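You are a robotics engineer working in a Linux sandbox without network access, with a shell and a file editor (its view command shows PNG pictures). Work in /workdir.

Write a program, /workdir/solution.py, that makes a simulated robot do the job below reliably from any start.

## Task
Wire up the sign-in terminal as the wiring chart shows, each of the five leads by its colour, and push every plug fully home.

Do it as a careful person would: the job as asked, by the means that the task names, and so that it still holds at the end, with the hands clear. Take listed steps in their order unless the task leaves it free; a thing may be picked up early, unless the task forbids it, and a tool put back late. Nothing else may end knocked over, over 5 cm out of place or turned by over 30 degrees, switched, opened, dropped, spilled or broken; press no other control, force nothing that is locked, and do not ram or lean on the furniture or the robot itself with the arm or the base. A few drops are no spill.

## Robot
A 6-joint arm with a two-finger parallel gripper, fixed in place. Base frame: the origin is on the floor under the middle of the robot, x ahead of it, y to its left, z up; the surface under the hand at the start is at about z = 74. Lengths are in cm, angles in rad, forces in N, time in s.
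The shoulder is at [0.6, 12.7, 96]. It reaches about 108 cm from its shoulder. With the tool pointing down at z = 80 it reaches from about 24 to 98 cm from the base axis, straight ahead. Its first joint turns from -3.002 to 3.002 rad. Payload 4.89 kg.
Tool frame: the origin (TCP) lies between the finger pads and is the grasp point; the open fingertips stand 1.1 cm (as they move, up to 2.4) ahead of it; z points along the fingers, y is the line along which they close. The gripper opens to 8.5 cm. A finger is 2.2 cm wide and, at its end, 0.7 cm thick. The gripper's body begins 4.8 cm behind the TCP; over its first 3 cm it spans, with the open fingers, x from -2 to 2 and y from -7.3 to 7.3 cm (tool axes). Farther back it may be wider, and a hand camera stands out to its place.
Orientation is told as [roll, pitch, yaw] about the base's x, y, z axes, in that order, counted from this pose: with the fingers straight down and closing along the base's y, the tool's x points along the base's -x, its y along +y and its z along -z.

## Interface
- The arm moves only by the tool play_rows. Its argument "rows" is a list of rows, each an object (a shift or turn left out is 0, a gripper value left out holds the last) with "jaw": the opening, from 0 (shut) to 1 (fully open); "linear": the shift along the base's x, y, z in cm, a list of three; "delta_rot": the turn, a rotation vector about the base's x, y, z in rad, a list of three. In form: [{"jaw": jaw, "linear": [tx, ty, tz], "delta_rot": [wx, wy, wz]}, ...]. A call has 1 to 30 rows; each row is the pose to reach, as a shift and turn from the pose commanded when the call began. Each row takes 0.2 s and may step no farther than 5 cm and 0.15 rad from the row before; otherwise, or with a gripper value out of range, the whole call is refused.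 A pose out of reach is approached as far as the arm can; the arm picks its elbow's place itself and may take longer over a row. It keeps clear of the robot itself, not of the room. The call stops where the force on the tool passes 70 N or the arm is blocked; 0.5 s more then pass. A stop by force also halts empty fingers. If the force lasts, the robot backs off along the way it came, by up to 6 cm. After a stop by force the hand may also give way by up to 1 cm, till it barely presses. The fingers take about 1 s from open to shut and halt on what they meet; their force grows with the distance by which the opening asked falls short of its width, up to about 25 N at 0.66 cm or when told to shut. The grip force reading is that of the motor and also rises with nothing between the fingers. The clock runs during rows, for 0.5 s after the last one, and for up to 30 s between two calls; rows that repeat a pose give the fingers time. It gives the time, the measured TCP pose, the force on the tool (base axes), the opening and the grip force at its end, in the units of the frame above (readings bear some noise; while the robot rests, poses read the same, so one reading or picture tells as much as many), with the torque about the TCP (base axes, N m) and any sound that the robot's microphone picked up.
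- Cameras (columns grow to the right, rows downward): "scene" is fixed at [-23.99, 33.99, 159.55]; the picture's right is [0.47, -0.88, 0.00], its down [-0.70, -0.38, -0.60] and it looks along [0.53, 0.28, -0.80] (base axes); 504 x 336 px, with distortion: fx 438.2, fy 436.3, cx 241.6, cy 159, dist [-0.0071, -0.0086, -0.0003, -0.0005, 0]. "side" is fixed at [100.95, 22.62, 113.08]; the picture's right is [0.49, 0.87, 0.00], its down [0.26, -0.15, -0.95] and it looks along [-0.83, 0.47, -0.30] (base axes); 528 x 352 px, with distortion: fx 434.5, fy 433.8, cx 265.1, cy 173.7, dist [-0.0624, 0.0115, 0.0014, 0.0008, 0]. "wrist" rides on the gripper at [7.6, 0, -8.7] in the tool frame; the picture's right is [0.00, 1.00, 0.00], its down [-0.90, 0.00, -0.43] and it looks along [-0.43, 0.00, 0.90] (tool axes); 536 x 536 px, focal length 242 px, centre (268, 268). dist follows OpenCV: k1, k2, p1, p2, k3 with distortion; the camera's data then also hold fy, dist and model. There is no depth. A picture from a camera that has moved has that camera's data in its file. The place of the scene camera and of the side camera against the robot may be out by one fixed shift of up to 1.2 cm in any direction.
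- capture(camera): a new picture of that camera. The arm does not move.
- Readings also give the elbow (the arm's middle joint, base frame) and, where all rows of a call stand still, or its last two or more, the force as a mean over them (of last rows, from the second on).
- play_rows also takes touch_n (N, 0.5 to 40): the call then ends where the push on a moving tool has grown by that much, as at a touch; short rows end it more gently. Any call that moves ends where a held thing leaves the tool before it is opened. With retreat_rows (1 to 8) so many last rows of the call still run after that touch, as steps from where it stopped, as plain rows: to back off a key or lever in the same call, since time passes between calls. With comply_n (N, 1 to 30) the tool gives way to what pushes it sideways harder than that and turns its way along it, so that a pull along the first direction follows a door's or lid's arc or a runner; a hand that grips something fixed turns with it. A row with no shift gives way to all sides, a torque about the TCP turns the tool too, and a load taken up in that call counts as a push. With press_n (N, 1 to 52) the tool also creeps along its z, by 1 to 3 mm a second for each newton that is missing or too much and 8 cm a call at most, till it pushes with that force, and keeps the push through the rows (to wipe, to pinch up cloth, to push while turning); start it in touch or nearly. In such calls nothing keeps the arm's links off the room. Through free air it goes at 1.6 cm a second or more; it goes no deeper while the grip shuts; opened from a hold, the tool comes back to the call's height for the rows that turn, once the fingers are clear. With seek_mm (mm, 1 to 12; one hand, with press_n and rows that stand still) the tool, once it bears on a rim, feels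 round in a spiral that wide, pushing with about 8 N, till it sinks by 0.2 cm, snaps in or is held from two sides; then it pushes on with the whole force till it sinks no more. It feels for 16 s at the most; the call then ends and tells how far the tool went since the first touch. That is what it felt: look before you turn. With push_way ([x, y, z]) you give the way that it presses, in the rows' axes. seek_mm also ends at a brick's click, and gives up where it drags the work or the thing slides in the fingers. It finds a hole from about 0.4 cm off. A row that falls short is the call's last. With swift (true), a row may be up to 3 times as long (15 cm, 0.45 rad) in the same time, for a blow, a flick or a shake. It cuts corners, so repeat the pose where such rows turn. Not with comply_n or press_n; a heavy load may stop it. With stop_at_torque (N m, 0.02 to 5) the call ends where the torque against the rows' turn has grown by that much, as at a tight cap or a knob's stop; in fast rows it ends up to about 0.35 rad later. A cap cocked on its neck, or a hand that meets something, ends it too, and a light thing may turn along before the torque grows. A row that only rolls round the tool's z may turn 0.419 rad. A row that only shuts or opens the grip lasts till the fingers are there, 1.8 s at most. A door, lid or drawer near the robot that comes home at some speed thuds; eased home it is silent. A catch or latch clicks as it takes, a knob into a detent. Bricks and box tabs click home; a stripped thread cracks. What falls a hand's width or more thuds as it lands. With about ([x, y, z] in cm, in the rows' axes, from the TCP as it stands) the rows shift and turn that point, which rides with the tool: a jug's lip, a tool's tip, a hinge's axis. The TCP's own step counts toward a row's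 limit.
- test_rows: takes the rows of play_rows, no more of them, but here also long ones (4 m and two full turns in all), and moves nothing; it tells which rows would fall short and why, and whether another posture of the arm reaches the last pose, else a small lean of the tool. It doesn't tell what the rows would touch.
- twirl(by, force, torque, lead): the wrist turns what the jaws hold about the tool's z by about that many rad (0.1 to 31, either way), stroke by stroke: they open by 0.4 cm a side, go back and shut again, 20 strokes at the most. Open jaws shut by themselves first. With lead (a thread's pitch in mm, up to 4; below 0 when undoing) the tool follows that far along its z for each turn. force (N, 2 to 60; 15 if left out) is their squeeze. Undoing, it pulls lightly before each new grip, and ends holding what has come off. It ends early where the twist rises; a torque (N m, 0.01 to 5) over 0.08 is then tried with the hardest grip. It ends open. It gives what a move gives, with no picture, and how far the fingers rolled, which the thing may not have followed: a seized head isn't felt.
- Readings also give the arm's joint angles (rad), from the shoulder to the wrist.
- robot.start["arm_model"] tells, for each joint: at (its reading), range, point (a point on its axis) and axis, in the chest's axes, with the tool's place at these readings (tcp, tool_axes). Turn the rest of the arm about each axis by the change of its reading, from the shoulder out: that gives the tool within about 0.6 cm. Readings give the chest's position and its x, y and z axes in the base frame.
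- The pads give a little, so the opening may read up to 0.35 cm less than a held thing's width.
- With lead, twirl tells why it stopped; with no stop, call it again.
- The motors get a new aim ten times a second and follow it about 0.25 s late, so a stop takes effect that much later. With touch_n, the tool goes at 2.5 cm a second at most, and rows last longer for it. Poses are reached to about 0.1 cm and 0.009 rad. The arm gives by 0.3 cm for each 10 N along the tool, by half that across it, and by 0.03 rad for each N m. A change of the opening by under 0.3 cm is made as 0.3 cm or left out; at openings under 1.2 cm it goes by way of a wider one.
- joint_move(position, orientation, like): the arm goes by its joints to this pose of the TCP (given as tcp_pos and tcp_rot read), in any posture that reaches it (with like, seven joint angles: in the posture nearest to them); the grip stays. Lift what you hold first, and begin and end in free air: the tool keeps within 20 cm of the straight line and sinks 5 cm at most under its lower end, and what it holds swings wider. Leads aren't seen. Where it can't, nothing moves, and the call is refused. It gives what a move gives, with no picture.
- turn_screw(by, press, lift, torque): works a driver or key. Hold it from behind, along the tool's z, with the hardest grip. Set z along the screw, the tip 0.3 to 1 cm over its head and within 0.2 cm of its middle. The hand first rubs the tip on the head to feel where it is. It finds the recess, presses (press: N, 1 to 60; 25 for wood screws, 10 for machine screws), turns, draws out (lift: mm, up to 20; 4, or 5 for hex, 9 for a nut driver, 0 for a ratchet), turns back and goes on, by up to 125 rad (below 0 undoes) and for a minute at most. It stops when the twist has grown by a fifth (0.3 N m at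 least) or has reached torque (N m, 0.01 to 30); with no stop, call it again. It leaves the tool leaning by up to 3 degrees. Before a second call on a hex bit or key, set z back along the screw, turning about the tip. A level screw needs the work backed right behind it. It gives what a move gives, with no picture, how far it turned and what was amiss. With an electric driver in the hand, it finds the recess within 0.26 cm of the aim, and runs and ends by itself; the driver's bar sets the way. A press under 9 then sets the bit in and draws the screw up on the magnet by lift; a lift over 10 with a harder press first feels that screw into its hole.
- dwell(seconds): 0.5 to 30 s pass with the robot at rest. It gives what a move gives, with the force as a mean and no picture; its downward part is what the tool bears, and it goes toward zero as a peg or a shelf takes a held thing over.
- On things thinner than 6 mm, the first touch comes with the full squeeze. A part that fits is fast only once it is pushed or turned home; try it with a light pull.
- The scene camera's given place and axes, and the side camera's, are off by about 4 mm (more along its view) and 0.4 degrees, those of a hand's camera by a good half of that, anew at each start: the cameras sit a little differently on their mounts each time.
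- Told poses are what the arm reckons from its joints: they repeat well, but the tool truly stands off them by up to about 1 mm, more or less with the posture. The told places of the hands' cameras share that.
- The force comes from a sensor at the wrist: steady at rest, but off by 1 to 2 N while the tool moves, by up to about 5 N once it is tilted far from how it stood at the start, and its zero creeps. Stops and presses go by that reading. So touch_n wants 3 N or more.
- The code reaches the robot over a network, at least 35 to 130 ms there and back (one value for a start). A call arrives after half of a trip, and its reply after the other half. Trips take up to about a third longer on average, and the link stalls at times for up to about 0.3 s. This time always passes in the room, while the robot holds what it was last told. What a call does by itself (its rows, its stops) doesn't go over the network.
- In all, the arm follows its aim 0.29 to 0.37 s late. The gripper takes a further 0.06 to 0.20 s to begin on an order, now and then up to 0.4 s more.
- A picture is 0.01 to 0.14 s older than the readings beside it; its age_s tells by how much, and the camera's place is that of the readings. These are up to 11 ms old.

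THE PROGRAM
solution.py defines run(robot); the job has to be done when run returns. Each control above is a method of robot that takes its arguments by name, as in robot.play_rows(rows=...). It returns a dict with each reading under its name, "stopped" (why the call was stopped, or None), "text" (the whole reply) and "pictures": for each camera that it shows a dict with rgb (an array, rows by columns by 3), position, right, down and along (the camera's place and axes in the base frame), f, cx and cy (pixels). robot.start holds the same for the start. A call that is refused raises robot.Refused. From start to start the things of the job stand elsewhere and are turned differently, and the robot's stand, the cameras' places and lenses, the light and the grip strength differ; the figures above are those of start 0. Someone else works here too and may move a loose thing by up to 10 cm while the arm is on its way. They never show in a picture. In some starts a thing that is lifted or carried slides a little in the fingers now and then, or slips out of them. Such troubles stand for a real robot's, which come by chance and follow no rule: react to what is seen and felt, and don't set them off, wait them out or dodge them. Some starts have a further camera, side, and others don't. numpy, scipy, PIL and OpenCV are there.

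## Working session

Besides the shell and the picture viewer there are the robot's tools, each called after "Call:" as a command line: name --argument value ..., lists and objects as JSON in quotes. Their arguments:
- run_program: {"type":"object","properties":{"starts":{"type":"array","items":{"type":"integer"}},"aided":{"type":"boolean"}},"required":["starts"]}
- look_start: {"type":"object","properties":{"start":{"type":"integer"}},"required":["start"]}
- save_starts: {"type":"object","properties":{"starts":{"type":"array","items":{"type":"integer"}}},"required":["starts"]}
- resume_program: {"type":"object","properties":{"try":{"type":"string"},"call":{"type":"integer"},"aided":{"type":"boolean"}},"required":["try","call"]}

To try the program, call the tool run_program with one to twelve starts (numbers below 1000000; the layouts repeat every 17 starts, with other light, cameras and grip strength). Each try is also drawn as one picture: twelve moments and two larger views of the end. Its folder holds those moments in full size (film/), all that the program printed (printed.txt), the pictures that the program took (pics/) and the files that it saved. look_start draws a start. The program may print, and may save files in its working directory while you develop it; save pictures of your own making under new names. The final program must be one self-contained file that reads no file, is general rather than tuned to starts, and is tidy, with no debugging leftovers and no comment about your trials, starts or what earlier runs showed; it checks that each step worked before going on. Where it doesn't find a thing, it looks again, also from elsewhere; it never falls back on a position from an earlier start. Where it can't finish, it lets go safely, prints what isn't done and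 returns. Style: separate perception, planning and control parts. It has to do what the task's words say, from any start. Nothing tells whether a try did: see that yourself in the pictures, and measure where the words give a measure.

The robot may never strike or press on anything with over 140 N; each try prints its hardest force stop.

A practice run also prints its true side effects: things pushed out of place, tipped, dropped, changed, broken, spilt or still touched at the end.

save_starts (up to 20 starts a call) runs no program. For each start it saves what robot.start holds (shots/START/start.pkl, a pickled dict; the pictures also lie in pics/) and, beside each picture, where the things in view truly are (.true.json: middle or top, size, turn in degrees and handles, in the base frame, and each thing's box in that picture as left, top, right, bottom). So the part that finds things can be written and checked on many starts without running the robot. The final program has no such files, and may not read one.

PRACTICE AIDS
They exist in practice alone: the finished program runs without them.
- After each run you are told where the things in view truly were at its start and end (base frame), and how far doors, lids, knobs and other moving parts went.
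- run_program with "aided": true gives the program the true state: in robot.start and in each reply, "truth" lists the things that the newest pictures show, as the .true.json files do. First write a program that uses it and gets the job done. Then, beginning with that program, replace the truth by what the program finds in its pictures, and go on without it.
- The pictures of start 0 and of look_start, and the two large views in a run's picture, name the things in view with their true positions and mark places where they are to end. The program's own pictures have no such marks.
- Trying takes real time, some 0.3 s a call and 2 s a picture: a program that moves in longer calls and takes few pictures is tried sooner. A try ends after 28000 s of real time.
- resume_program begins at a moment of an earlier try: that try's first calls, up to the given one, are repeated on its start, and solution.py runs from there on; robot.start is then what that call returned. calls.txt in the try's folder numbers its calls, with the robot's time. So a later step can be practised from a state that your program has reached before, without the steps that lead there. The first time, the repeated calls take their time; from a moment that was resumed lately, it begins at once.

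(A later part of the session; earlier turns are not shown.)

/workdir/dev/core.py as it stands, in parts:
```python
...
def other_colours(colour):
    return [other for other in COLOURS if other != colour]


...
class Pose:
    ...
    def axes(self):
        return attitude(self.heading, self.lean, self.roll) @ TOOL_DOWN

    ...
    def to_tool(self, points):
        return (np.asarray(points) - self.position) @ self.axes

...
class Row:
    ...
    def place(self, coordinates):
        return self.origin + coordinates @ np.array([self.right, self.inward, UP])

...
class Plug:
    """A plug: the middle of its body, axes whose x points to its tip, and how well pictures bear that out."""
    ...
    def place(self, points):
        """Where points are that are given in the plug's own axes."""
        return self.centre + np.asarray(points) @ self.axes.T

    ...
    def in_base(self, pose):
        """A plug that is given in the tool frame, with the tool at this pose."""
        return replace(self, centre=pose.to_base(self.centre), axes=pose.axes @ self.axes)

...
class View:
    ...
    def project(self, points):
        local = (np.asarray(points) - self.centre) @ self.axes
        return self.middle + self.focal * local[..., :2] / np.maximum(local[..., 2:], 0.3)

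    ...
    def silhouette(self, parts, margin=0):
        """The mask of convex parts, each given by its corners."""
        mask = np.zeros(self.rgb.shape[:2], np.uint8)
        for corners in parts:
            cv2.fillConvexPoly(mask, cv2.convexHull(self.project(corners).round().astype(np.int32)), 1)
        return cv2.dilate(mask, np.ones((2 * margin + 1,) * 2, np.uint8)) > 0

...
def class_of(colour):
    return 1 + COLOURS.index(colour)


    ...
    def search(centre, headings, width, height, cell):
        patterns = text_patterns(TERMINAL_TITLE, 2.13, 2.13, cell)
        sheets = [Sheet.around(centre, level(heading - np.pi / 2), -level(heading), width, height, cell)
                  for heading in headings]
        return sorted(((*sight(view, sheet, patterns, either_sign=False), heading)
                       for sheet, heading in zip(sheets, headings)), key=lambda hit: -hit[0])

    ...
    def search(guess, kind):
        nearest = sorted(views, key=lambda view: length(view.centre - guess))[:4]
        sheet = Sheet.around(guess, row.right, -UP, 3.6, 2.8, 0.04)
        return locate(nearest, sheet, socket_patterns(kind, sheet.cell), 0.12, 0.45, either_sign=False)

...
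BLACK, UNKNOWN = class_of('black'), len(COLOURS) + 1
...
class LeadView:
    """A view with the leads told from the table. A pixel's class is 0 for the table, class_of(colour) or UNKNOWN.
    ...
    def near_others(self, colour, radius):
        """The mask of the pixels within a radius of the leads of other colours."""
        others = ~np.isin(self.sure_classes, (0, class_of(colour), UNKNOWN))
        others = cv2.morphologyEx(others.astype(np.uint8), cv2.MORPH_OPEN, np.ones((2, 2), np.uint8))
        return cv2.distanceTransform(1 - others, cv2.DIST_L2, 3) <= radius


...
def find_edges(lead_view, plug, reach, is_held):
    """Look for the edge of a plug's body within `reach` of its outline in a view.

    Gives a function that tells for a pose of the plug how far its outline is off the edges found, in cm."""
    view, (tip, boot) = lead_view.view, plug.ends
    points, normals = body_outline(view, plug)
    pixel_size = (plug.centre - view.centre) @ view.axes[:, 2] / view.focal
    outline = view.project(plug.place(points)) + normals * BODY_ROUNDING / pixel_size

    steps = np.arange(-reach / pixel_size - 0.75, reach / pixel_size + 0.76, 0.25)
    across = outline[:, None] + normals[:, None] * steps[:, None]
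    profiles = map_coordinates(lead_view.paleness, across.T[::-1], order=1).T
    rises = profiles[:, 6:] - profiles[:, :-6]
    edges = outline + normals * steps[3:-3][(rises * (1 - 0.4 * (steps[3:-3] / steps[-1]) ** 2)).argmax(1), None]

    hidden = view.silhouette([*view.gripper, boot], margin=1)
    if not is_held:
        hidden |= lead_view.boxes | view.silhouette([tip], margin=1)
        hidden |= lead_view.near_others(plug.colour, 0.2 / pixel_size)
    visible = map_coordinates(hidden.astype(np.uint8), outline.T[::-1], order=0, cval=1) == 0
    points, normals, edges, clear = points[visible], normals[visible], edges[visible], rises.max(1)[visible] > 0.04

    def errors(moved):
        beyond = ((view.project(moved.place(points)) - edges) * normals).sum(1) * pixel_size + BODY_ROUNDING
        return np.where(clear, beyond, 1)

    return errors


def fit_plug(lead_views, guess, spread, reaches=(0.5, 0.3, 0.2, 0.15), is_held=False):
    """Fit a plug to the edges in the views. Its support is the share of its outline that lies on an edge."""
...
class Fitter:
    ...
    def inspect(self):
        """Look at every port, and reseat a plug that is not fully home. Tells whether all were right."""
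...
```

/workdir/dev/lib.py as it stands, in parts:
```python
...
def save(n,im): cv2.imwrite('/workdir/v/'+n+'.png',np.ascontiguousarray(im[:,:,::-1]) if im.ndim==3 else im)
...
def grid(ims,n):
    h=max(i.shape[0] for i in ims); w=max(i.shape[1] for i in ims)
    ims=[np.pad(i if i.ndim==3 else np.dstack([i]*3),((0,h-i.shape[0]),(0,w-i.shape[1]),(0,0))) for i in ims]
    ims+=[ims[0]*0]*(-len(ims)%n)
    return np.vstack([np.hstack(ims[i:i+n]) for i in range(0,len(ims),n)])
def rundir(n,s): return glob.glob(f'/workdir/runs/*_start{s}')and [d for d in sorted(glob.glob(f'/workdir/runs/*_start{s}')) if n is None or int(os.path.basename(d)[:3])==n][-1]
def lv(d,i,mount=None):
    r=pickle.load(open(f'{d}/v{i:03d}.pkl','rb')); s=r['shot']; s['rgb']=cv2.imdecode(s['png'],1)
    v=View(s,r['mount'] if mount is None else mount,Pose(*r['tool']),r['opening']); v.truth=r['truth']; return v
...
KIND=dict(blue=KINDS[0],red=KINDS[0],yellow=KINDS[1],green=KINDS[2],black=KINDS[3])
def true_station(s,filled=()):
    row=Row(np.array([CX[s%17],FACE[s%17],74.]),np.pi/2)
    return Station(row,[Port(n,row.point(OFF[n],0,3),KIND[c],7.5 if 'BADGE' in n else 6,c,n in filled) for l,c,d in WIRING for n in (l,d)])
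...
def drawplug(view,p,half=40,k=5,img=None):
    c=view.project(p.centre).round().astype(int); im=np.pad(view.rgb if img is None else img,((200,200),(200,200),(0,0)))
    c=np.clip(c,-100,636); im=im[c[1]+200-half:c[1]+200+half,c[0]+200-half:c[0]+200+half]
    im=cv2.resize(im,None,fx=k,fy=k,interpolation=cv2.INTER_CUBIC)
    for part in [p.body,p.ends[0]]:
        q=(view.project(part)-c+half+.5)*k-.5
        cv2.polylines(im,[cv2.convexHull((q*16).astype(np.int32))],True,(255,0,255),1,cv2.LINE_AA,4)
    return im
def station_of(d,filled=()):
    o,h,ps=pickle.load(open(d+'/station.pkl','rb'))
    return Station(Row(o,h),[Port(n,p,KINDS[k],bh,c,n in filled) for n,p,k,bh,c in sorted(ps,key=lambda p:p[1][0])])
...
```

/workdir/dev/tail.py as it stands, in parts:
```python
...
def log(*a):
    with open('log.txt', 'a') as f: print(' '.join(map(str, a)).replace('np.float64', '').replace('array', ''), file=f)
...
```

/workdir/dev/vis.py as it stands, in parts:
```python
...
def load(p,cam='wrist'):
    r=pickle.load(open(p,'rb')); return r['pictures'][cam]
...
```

```bash
cd /workdir/dev; sed -n 60,90p lib.py; cat > t31.py <<'E'
from lib import *
def helds():
    out=[]
    for d in sorted(glob.glob('/workdir/runs/02[35]_start*')):
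        L=open(d+'/log.txt').read().split('\n'); filled=[]; 
        for i,l in enumerate(L):
            if l.startswith('TASK'):
                m=re.match(r'TASK t\d+ v\d+ (.*) (connect|DRAW) ?(\w+)?',l); port,col=m[1],m[3]; prior=None; side=False
            if l.startswith('  close'): side='SIDE' in l; lying=l
            if l.startswith('  pick x'): prior=[float(x) for x in re.match(r'  pick x(\S+) z(\S+) lean(\S+)',l).groups()]
            if l.startswith('  held'):
                v=int(re.search(r' v(\d+) ',l)[1])-1
                res=[float(x) for x in re.search(r' x(\S+) z(\S+) lean(\S+) s\S+ fit(\S+)',l).groups()]
                pushes=[]
                for k in L[i+1:]:
                    if k.startswith('  push'): pushes.append(k.split()[1])
                    if k.startswith('  insert'): break
                out.append(dict(d=d,v=v,col=col,port=port,prior=prior,res=res,pushes=pushes,side=side,filled=list(filled),w=float(l.split()[-1]),lying=lying)); prior=res[:3]
            if l.startswith('  insert True'): filled.append(port)
    return out
def held_plug(col,x,z,lean,side=False):
    a=np.radians(lean); f=np.array([-np.cos(a),0,np.sin(a)]); s=np.array([0,1.,0])
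    return Plug(col,KIND[col],np.array([x,0,z]),np.array([f,s,np.cross(f,s)]).T,0,side)
if __name__=='__main__':
    H=helds(); print(len(H))
    for h in H:
        v=lv(h['d'],h['v']); st=station_of(h['d'],h['filled']); L=[LeadView(v,st)]
        g=held_plug(h['col'],*h['prior'],h['w']<1.3).in_base(v.tool)
        p=fit_plug(L,g,np.array([0.4,0.1,0.25,0.2,0.12,0.01]),is_held=True)
        h['roll']=np.degrees(np.arcsin(p.axes[:,1]@g.axes[:,2])); h['s']=p.support
        h['y']=v.tool.to_tool(p.centre)[1]
    pickle.dump(H,open('/tmp/H.pkl','wb'))
    r=np.array([h['roll'] for h in H]); print(np.percentile(r,[2,10,25,50,75,90,98]))
    for h in H:
        if abs(h['roll'])>5 or len(h['pushes'])>1: print(h['d'][-3:],h['v'],h['col'],'w',h['w'],'roll %.1f s%.2f y%.2f'%(h['roll'],h['s'],h['y']),h['res'],len(h['pushes']),re.search(r'roll\S+',h['lying'])[0])
E
python t31.py
```

```text
    """(view number after overview, port name, kind, row coords or None, ports filled before, lines) per task"""
    out=[]; filled=[]
    for block in open(d+'/log.txt').read().split('TASK ')[1:]:
        m=re.match(r't\d+ v(\d+) ([A-Z ]+?) (DRAW|connect) (\w+)(?: \[(.*?)\])?',block)
        out.append((int(m[1]),m[2],m[3],m[5] and np.array(m[5].split(),float),tuple(filled),block))
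        if 'insert True' in block: filled.append(m[2])
    return out
179
[-4.1  -1.31 -0.57 -0.02  0.42  1.22  4.87]
105 81 blue w 1.77 roll -4.8 s1.00 y-0.01 [-0.37, 2.54, 15.1, 1.0] 9 roll-15
114 30 green w 1.39 roll 6.0 s0.91 y0.01 [-0.33, 2.46, 17.0, 1.0] 3 roll-7
116 69 green w 1.4 roll 0.0 s0.91 y0.01 [-0.63, 2.31, 8.9, 0.91] 2 roll0
116 138 black w 1.4 roll -0.4 s0.64 y-0.01 [-0.14, 2.68, 31.4, 0.64] 3 roll-24
104 54 yellow w 1.45 roll -10.0 s0.90 y-0.00 [-0.57, 2.71, 13.9, 0.89] 10 roll-8
104 55 yellow w 1.39 roll 1.9 s0.43 y0.12 [-0.19, 2.82, 19.6, 0.51] 5 roll-8
104 93 yellow w 1.45 roll 4.8 s0.96 y0.16 [-0.29, 2.54, 25.8, 0.85] 9 roll11
104 94 yellow w 1.45 roll 5.0 s0.84 y0.08 [-0.23, 2.58, 26.2, 0.88] 9 roll11
104 101 yellow w 1.48 roll 6.9 s0.93 y0.14 [-0.56, 2.6, 14.2, 0.96] 9 roll-7
104 102 yellow w 1.45 roll 2.7 s0.91 y0.09 [-0.52, 2.63, 14.1, 0.96] 9 roll-7
104 114 yellow w 1.45 roll 5.1 s0.90 y0.20 [-0.25, 2.54, 19.7, 0.92] 9 roll15
104 115 yellow w 1.45 roll 2.9 s0.89 y0.15 [-0.2, 2.59, 21.4, 0.89] 3 roll15
108 42 green w 1.39 roll -9.8 s0.73 y0.01 [-0.43, 2.23, 5.8, 0.76] 10 roll5
115 73 black w 1.4 roll -5.5 s0.91 y-0.02 [-0.35, 2.57, 12.9, 0.77] 1 roll-2
117 20 green w 1.41 roll 1.5 s0.90 y-0.02 [-0.23, 2.43, 17.1, 0.91] 2 roll-1
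```

```bash
cd /workdir/dev; cat > t32.py <<'E'
from t31 import *
H=pickle.load(open('/tmp/H.pkl','rb'))
ims=[]
for s,n in ((104,93),(104,101),(104,114),(105,81),(108,42),(114,30),(116,138),(115,73)):
    h=next(h for h in H if h['d'].endswith(str(s)) and h['v']==n)
    v=lv(h['d'],h['v']); st=station_of(h['d'],h['filled']); L=[LeadView(v,st)]
    g=held_plug(h['col'],*h['prior'],h['w']<1.3).in_base(v.tool)
    p=fit_plug(L,g,np.array([0.4,0.15,0.25,0.15,0.12,0.08]),is_held=True)
    print(s,n,h['prior'],v.tool.to_tool(p.centre),np.degrees(Rotation.from_matrix(g.axes.T@p.axes).as_rotvec()),'tip y %.2f'%v.tool.to_tool(p.place([1.4+p.kind.tip,0,0]))[1],'s%.2f'%p.support)
    a=drawplug(v,p,half=44,k=4)[:,70:-70]; 
    c=v.project(p.centre).round().astype(int); b=cv2.resize(v.rgb[c[1]-44:c[1]+44,c[0]-44:c[0]+44],None,fx=4,fy=4,interpolation=cv2.INTER_CUBIC)[:,70:-70]
    ims+=[np.hstack([b,a])]
save('o',grid(ims,3))
E
python t32.py
```

```text
104 93 [-0.41, 2.44, 18.6] [-0.29  0.17  2.54] [4.24 6.41 3.41] tip y 0.34 s0.84
104 101 [-0.46, 2.58, 12.5] [-0.54  0.16  2.58] [5.99 1.18 0.99] tip y 0.21 s0.96
104 114 [-0.4, 2.4, 12.5] [-0.23  0.21  2.51] [5.5  6.55 0.92] tip y 0.27 s0.96
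105 81 [-0.37, 2.48, 12.6] [-0.37 -0.02  2.54] [-4.84  2.78 -0.71] tip y -0.06 s1.00
108 42 [-0.42, 2.36, 12.6] [-0.49  0.03  2.26] [-6.65 -5.26  1.75] tip y 0.13 s0.73
114 30 [-0.36, 2.49, 19.1] [-0.33  0.04  2.46] [ 3.62 -1.55  1.71] tip y 0.12 s1.00
116 138 [-0.14, 2.68, 31.4] [-0.06 -0.01  2.57] [-0.04 -9.75  0.09] tip y -0.00 s0.62
115 73 [-0.32, 2.58, 12.8] [-0.36 -0.08  2.58] [ 0.08  0.39 -0.45] tip y -0.10 s0.95
```

View /workdir/v/o.png

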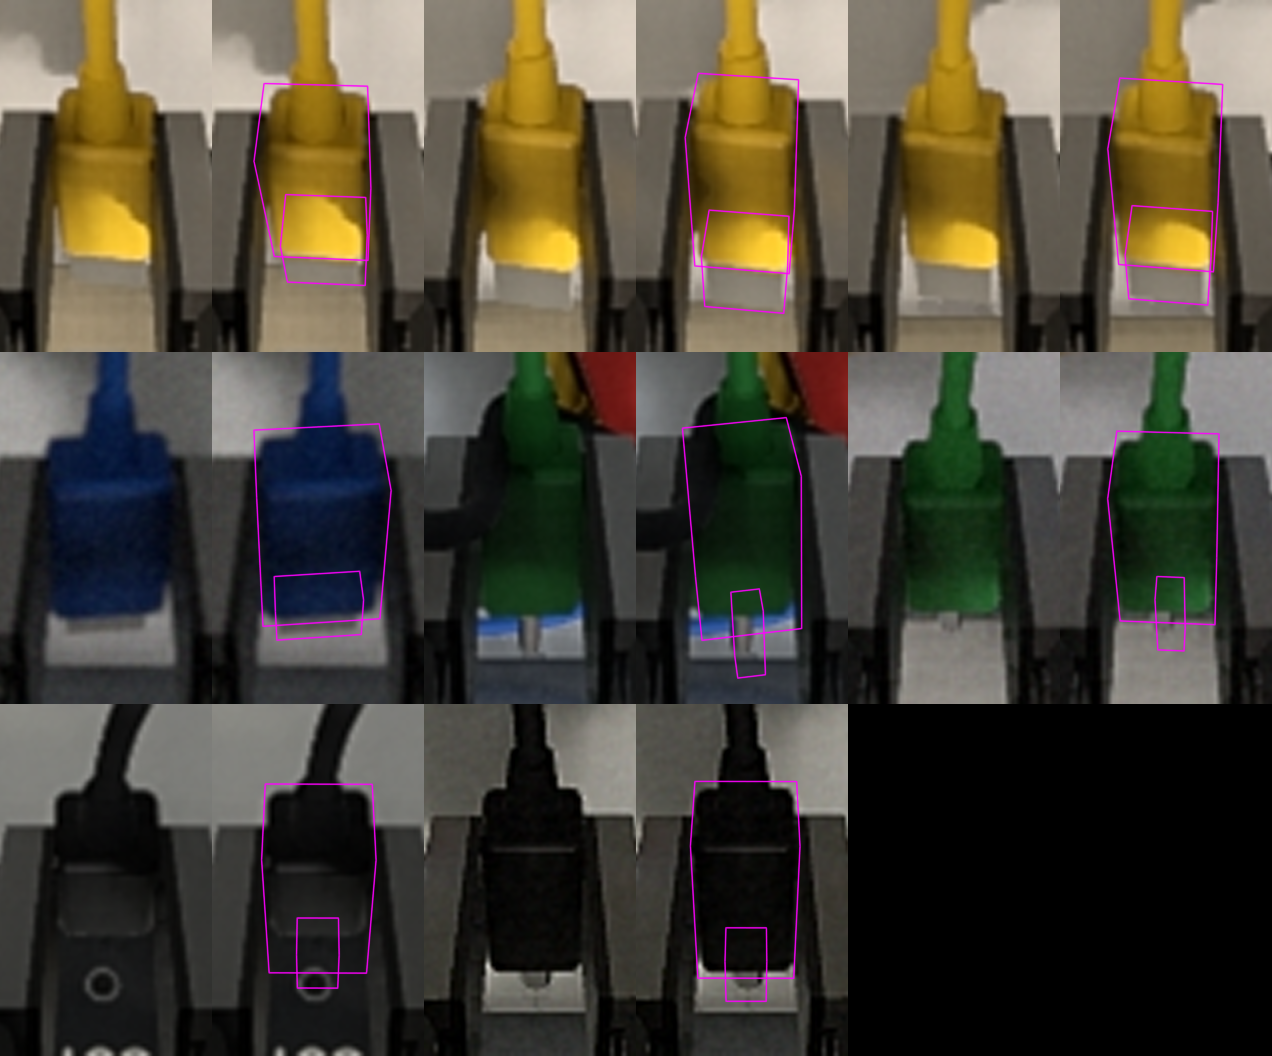

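```bash
cd /workdir/dev; cat > t33.py <<'E'
from t31 import *
H=pickle.load(open('/tmp/H.pkl','rb'))
for d in sorted({h['d'] for h in H}):
    hs=[h for h in H if h['d']==d]; m=lv(d,hs[0]['v'])
    o,hd,ps=pickle.load(open(d+'/station.pkl','rb')); s=int(d.split('start')[1]); T=true_station(s)
    err=np.array([p[1]-next(q.position for q in T.ports if q.name==p[0]) for p in ps])
    print(d[-3:],'y',' '.join('%3.0f'%(100*h['y']) for h in hs),'| roll',' '.join('%2.0f'%h['roll'] for h in hs),'| port err',err.mean(0))
E
python t33.py
```

```text
102 y  -5  -3  -4  -7  -5  -3  -2  -4  -3   2 | roll -0  1 -0  1  1 -0  0  1 -1 -1 | port err [ 0.   -0.01  0.08]
105 y   5   4   2   1   1   4   1  -1   0   3   3 | roll -1  2  0  0 -3  0 -1 -5 -3 -0  0 | port err [-0.06  0.   -0.  ]
109 y  -2  -5  -4  -5  -1  -6  -5  -4  -6  -4 | roll -0  0  0 -0 -1  0 -0 -0  1  1 | port err [-0.04 -0.02 -0.03]
110 y  -8  -5  -8  -8  -4  -7  -4  -8  -6  -8 | roll -0 -1  1  0  0  1 -1 -1 -0  0 | port err [ 0.07 -0.02 -0.01]
114 y   1  -0   0   1  -1  -2   0   1   2  -1 | roll  6 -1 -3  0 -0 -2 -2 -0  0  0 | port err [-0.05 -0.1   0.04]
116 y   1  -4  -1   1  -1  -2   1  -3  -1  -1 | roll  0 -2  1  0 -1 -0  0 -1 -0 -4 | port err [-0.05 -0.01 -0.05]
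103 y   3   6   3   0   2   4   5   4   2   3 | roll -0 -1  0 -0 -0 -0 -1 -0 -1 -1 | port err [-0.02 -0.03  0.  ]
104 y  10   5  -0  12   9   8   4  16   8  14   9  20  15   7  11  10  12  11 | roll  1  0 -10  2  1 -0 -0  5  5  7  3  5  3  0  0  0 -0 -2 | port err [-0.06 -0.03 -0.06]
106 y   2  -1   0   3   1   1  -2   2  -1  -1 | roll  1  0  0  1 -1  1  0 -1 -0 -0 | port err [-0.04 -0.05  0.04]
107 y   5   2   2   4   0   5   5   4   1   3 | roll  0  0 -1 -0  1  0 -0 -1 -2  1 | port err [ 0.06 -0.13 -0.04]
108 y   2   1   0   5   2   1   3  -0   1   2 | roll  1 -10 -1  2  0 -0  0 -0 -0 -1 | port err [-0.05 -0.1  -0.03]
111 y   2   0   3   3   4   1   2  -2   3   3 | roll  0  0 -1  0  1 -1  0 -1 -0 -0 | port err [-0.03 -0.1  -0.06]
112 y   1   1   2   3   0  -0   4   4  -0  -2 | roll -0  0 -1 -0 -2  0  2  1  0 -0 | port err [-0.02 -0.06  0.02]
113 y  -1  -0  -3  -2   0  -3  -2  -2  -1  -3 | roll -0 -1  0 -0  2 -0  0 -1 -0 -1 | port err [ 0.01 -0.06 -0.03]
115 y  -4  -4  -6  -2  -5  -2  -1  -3  -5  -1 | roll  0  0 -1 -5 -0  0  1 -0 -1  1 | port err [ 0.02 -0.03  0.03]
117 y  -2  -6  -6  -6  -5  -7  -7  -7  -8  -8 | roll  2 -2 -2  1  0  3 -1 -0 -1 -0 | port err [ 0.08 -0.07  0.01]
118 y  -3  -3  -5  -2  -5  -4  -5  -5  -6  -3 | roll  1  0 -1  0 -0  0  1  0  0  0 | port err [-0.03 -0.01 -0.01]
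```

```bash
cd /workdir/dev; cat > t34.py <<'E'
from t31 import *
H=pickle.load(open('/tmp/H.pkl','rb'))
rows=[]
for h in H:
    v=lv(h['d'],h['v']); st=station_of(h['d'],h['filled']); L=LeadView(v,st)
    g=held_plug(h['col'],*h['prior'],h['w']<1.3).in_base(v.tool)
    body=cv2.erode(v.silhouette([g.body]).astype(np.uint8),np.ones((5,5),np.uint8))>0
    out=[]
    for cl in (L.classes,L.sure_classes):
        c=cl[body]; out.append((np.isin(c,[class_of(o) for o in other_colours(h['col'])]).sum()/body.sum()))
    own=(L.classes[body]==class_of(h['col'])).mean(); unk=(L.classes[body]==UNKNOWN).mean()
    rows.append((out[1],out[0],own,unk,h,L,g))
rows.sort(key=lambda r:-r[0])
ims=[]
for r in rows[:12]:
    h=r[4]; print(h['d'][-3:],h['v'],h['col'],np.array(r[:4]),len(h['pushes']))
    ims.append(np.hstack([drawplug(r[5].view,r[6],half=44,k=3)[:,40:-40],drawplug(r[5].view,r[6],half=44,k=3,img=PAL[r[5].sure_classes])[:,40:-40]]))
print([ (r[4]['d'][-3:],r[4]['v'],np.array(r[:4])) for r in rows if (r[4]['d'][-3:],r[4]['v']) in (('108',42),('104',54),('104',55))])
save('o',grid(ims,3))
E
python t34.py
```

```text
116 45 blue [0.18 0.18 0.52 0.29] 1
104 55 yellow [0.18 0.22 0.34 0.39] 5
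116 69 green [0.15 0.16 0.45 0.39] 2
104 54 yellow [0.13 0.14 0.51 0.35] 10
108 42 green [0.06 0.06 0.54 0.4 ] 10
118 32 green [0.05 0.05 0.49 0.45] 1
103 25 green [0.03 0.04 0.49 0.47] 1
112 83 green [0.03 0.06 0.52 0.4 ] 1
105 34 green [0.03 0.03 0.53 0.44] 1
113 75 green [0.03 0.03 0.48 0.49] 1
117 32 green [0.02 0.02 0.54 0.43] 1
107 100 green [0.01 0.02 0.48 0.51] 1
[('104', 55, array([0.18, 0.22, 0.34, 0.39])), ('104', 54, array([0.13, 0.14, 0.51, 0.35])), ('108', 42, array([0.06, 0.06, 0.54, 0.4 ]))]
```

View /workdir/v/o.png

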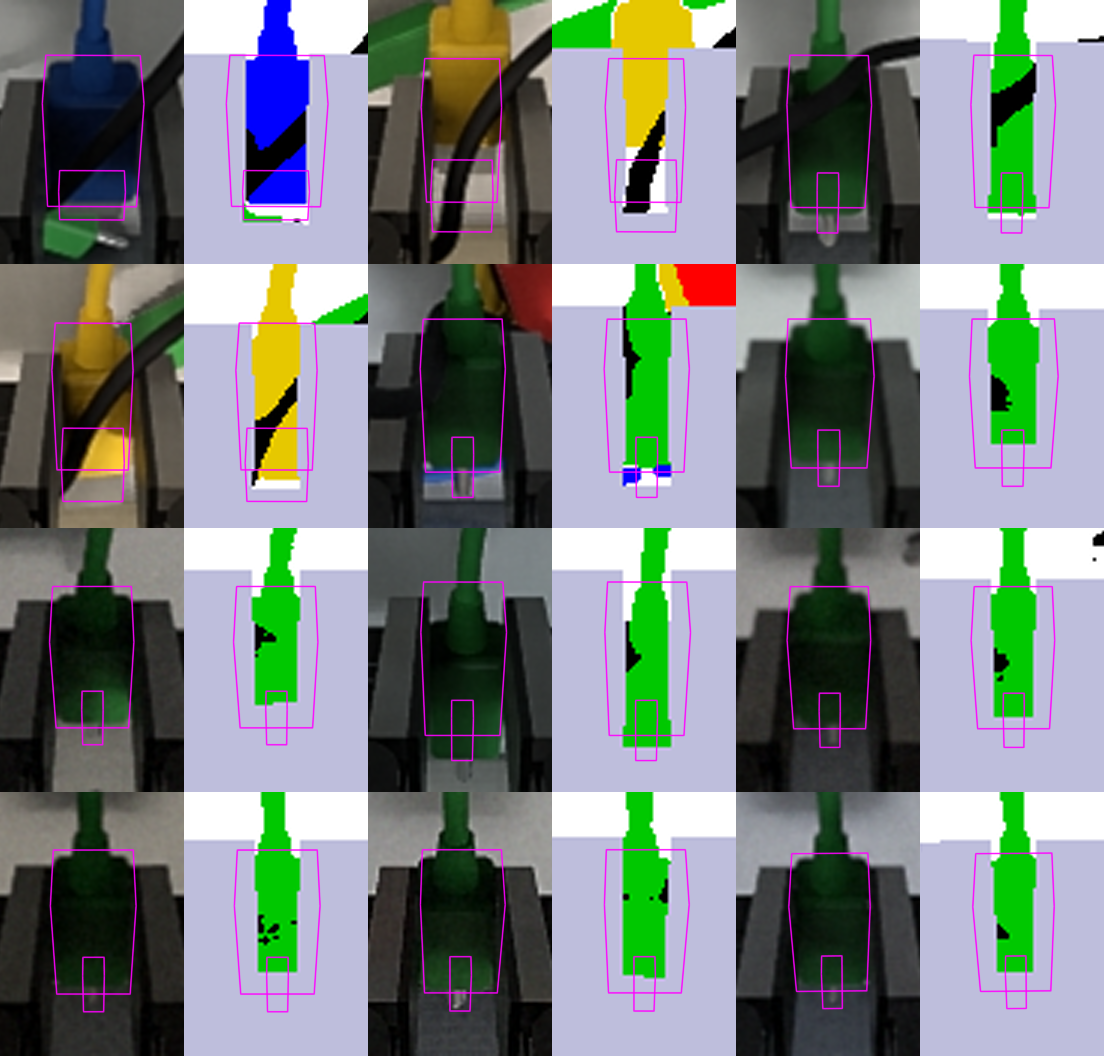

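```bash
cd /workdir/dev; cat > t35.py <<'E'
from t31 import *
H=pickle.load(open('/tmp/H.pkl','rb'))
import inspect
src=inspect.getsource(core.find_edges).replace("""        hidden |= lead_view.near_others(plug.colour, 0.2 / pixel_size)""","""    hidden |= lead_view.near_others(plug.colour, 0.2 / pixel_size)""")
old=core.find_edges; exec(src,core.__dict__); new=core.find_edges
SP=np.array([0.4,0.1,0.25,0.15,0.12,0.01])
def par(p,v,g):
    f=v.tool.to_tool(p.place([1.4+p.kind.tip,0,0])); a=p.axes[:,0]@v.tool.axes
    t=(p.place([1.4+p.kind.tip,0,0])-g.place([1.4+p.kind.tip,0,0]))@g.axes
    return np.array([*t,np.degrees(np.arctan2(a[2],-a[0])),np.degrees(np.arcsin(p.axes[:,1]@g.axes[:,2])),p.support])
for h in H:
    v=lv(h['d'],h['v']); st=station_of(h['d'],h['filled']); L=[LeadView(v,st)]
    g=held_plug(h['col'],*h['prior'],h['w']<1.3).in_base(v.tool)
    r0=par(held_plug(h['col'],*h['res'][:3],h['w']<1.3).in_base(v.tool),v,g)
    core.find_edges=old; a=par(fit_plug(L,g,SP,is_held=True),v,g)
    core.find_edges=new; b=par(fit_plug(L,g,SP,is_held=True),v,g)
    if abs(a[2]-b[2])>0.08 or abs(a[2]-r0[2])>0.08 or (b[5]<0.7)!=(a[5]<0.7): print(h['d'][-3:],h['v'],h['col'],len(h['pushes']),'used',r0[[0,2,3]],'roll',a,'+others',b)
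E
python t35.py
```

```text
116 138 black 3 used [ 0.   0.  31.4] roll [-0.16 -0.01  0.46 21.49 -0.25  0.64] +others [-0.16 -0.01  0.46 21.49 -0.25  0.64]
104 55 yellow 5 used [-0.36 -0.47 19.6 ] roll [-0.48  0.15 -0.23 14.54  3.31  0.57] +others [-0.27  0.1  -0.73 24.47  4.74  0.83]
108 42 green 10 used [-0.04  0.46  5.8 ] roll [-0.05 -0.03  0.48  5.68 -4.83  0.65] +others [-0.01 -0.03 -0.04 13.26  2.05  0.83]
111 37 black 1 used [ 0.   0.  31.4] roll [ 0.04  0.02  0.33 26.42  0.15  0.57] +others [ 0.04  0.02  0.33 26.42  0.15  0.57]
118 82 black 1 used [ 0.   0.  25.6] roll [ 0.   -0.04 -0.12 27.49  1.35  0.48] +others [ 0.   -0.04 -0.12 27.49  1.35  0.48]
```

```bash
cd /workdir; awk '/^TASK t340/,/^TASK t538/' runs/025_start106/log.txt | cut -c1-170; cd dev; cat t20.py | head -20
```

```text
TASK t340 v45 POWER connect black [ 11.7 -10.6   0.9] h-117 r-10 roll-5 s0.99 seen 8 of 8 setbacks 2
  close black [ 11.7 -10.6   1. ] h-117 r-12 roll2 s1.00  cov/beside [0, 0]
  last [-0.   -0.04 -0.01] s1.00
  grasp True lean0.12 roll0.00 open2.6 dz0.03 w 1.39 32.0
  pick x-0.37 z2.49 lean18.8 s1.00
  held t377 v50 x-0.42 z2.53 lean23.1 s1.00 fit1.00  rise -4 w 1.39
  push HOME [ 0.04 -0.08] r-0 -0.73/3 -0.68/4 -0.58/4 -0.50/6 -0.46/9 -0.42/10 -0.37/12 -0.33/14 0.04/8* 0.06/10 0.07/13 0.07/17 0.07/9
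  insert True
TASK t413 v52 POWER PACK DRAW black [ 38.3 -12.    0.5] h-38 r-1 roll12 s0.98 seen 7 of 7 setbacks 0
  drawplan 18 end [ 38.3 -12.    0.5] (([34.5, -9.1,  2.6]), (-0.7), ([ 26.7, -16.9,   2.6]), (0.5))
  drawplan 43 end [ 38.3 -12.    0.5] (([34.1, -9.2,  2.6]), (-0.7), ([ 23.5, -12.1,   2.6]), (0.11))
  grasp True lean0.00 roll0.15 open1.6 dz0.01 w 0.23 32.2
   t456 heard: thud
TASK t456 v57 POWER PACK DRAW black [ 0.3 -2.3  0.9] h36 r3 roll-2 s0.53 seen 7 of 7 setbacks 1
  drawplan 4 end [ 0.3 -2.3  0.9] (([  1. , -14.4,   2.5]), (1.92), ([22.2, -8.7,  2.5]), (3.12))
  drawplan 16 end [ 0.3 -2.3  0.9] (([-6.6, -8.4,  2.5]), (1.75), ([ -9.4, -19.1,   2.5]), (2.11))
  grasp True lean0.00 roll-0.00 open1.6 dz0.00 w 0.33 32.4
TASK t494 v62 POWER PACK DRAW black [ -4.5 -21.    0.8] h-39 r-1 roll2 s0.91 seen 7 of 7 setbacks 2
  drawplan 9 end [ -4.5 -21.    0.8] (([ -7.9, -17.8,   2.5]), (-0.87), ([  0.1, -31.7,   2.5]), (0.33))
  drawplan 21 end [ -4.5 -21.    0.8] (([ -8. , -17.8,   2.5]), (-0.87), ([  0. , -31.7,   2.5]), (0.33))
  grasp True lean0.00 roll0.00 open1.6 dz0.02 w 0.33 33.2
TASK t538 v67 POWER PACK connect black [  3.3 -30.6   0.7] h-9 r-1 roll3 s1.00 seen 7 of 7 setbacks 3
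from lib import *
n,s=int(sys.argv[1]),int(sys.argv[2]); a,b=int(sys.argv[3]),int(sys.argv[4])
d=rundir(n,s); st=station_of(d); row=st.row
ims=[]
def ortho(i):
    sh=Sheet.around(row.point(0,-15,0.3),row.right,-row.inward,100,42,0.16)
    vs=[lv(d,i-2),lv(d,i-1)]
    L=[(v.sample(v.rgb,sh.points),v.sample(v.unhidden,sh.points,cv2.INTER_NEAREST)) for v in vs]
    u=row.coordinates(sh.points)[...,0]
    first=(u>0)&(L[0][1]>0)|(L[1][1]==0)
    return np.where(first[...,None],L[0][0],L[1][0])
for t in tasks(d):
    if a<=t[0]<=b:
        im=np.ascontiguousarray(ortho(t[0])); cv2.putText(im,f'v{t[0]} {t[1]} {t[2]}',(5,255),0,0.5,(255,0,255),1); ims.append(im)
save('o',grid(ims,2))
```

```bash
cd /workdir/dev; python t20.py 25 106 45 62; awk '$2>436 && $2<457' ../runs/025_start106/calls.txt | tr '\n' ';'
```

```text
251 436.7 s play_rows;252 438.1 s play_rows;253 443.5 s play_rows;254 445.0 s play_rows;255 446.6 s play_rows;256 448.3 s play_rows;257 449.7 s play_rows;258 453.1 s play_rows;259 453.1 s capture;260 456.4 s play_rows;261 456.5 s capture;
```

View /workdir/v/o.png

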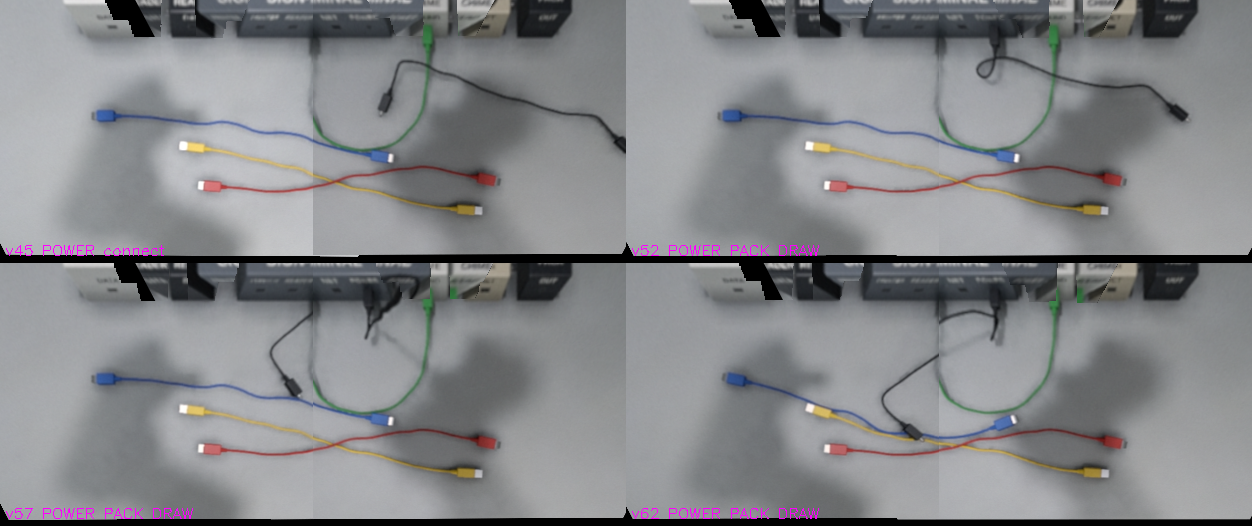

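```bash
cd /workdir/dev; cat > t36.py <<'E'
from lib import *
d=rundir(25,106)
a=lv(d,55); b=lv(d,54)
save('o',np.hstack([cv2.resize(b.rgb[100:400,118:418],None,fx=1.8,fy=1.8),cv2.resize(a.rgb[100:400,118:418],None,fx=1.8,fy=1.8)])); print(a.opening)
E
python t36.py; grep -n -B4 -A2 "heard: thud" ../runs/023_start116/log.txt | cut -c1-150
```

```text
1.55
134-TASK t1229 v146 POWER DRAW black [ -0.1 -17.6   0.8] h-179 r-2 roll-1 s0.95 seen 1 of 1 setbacks 1
135-  drawplan 16 end [ -0.1 -17.6   0.8] (([  4.7, -17.3,   2.5]), (3.14), ([ 12.5, -25.1,   2.5]), (2.41))
136-  drawplan 11 end [ -0.1 -17.6   0.8] (([  4.7, -17.5,   2.5]), (3.14), ([ 12.5, -25.3,   2.5]), (2.44))
137-  grasp True lean0.00 roll-0.00 open1.6 dz0.03 w 0.29 26.9
138:   t1262 heard: thud
139-TASK t1266 v151 POWER connect black [  6.8 -21.5   0.8] h157 r0 roll-14 s1.00 seen 1 of 1 setbacks 2
140-  close black [  6.8 -21.5   0.9] h157 r-1 roll-16 s0.95  cov/beside [0, 0]
```

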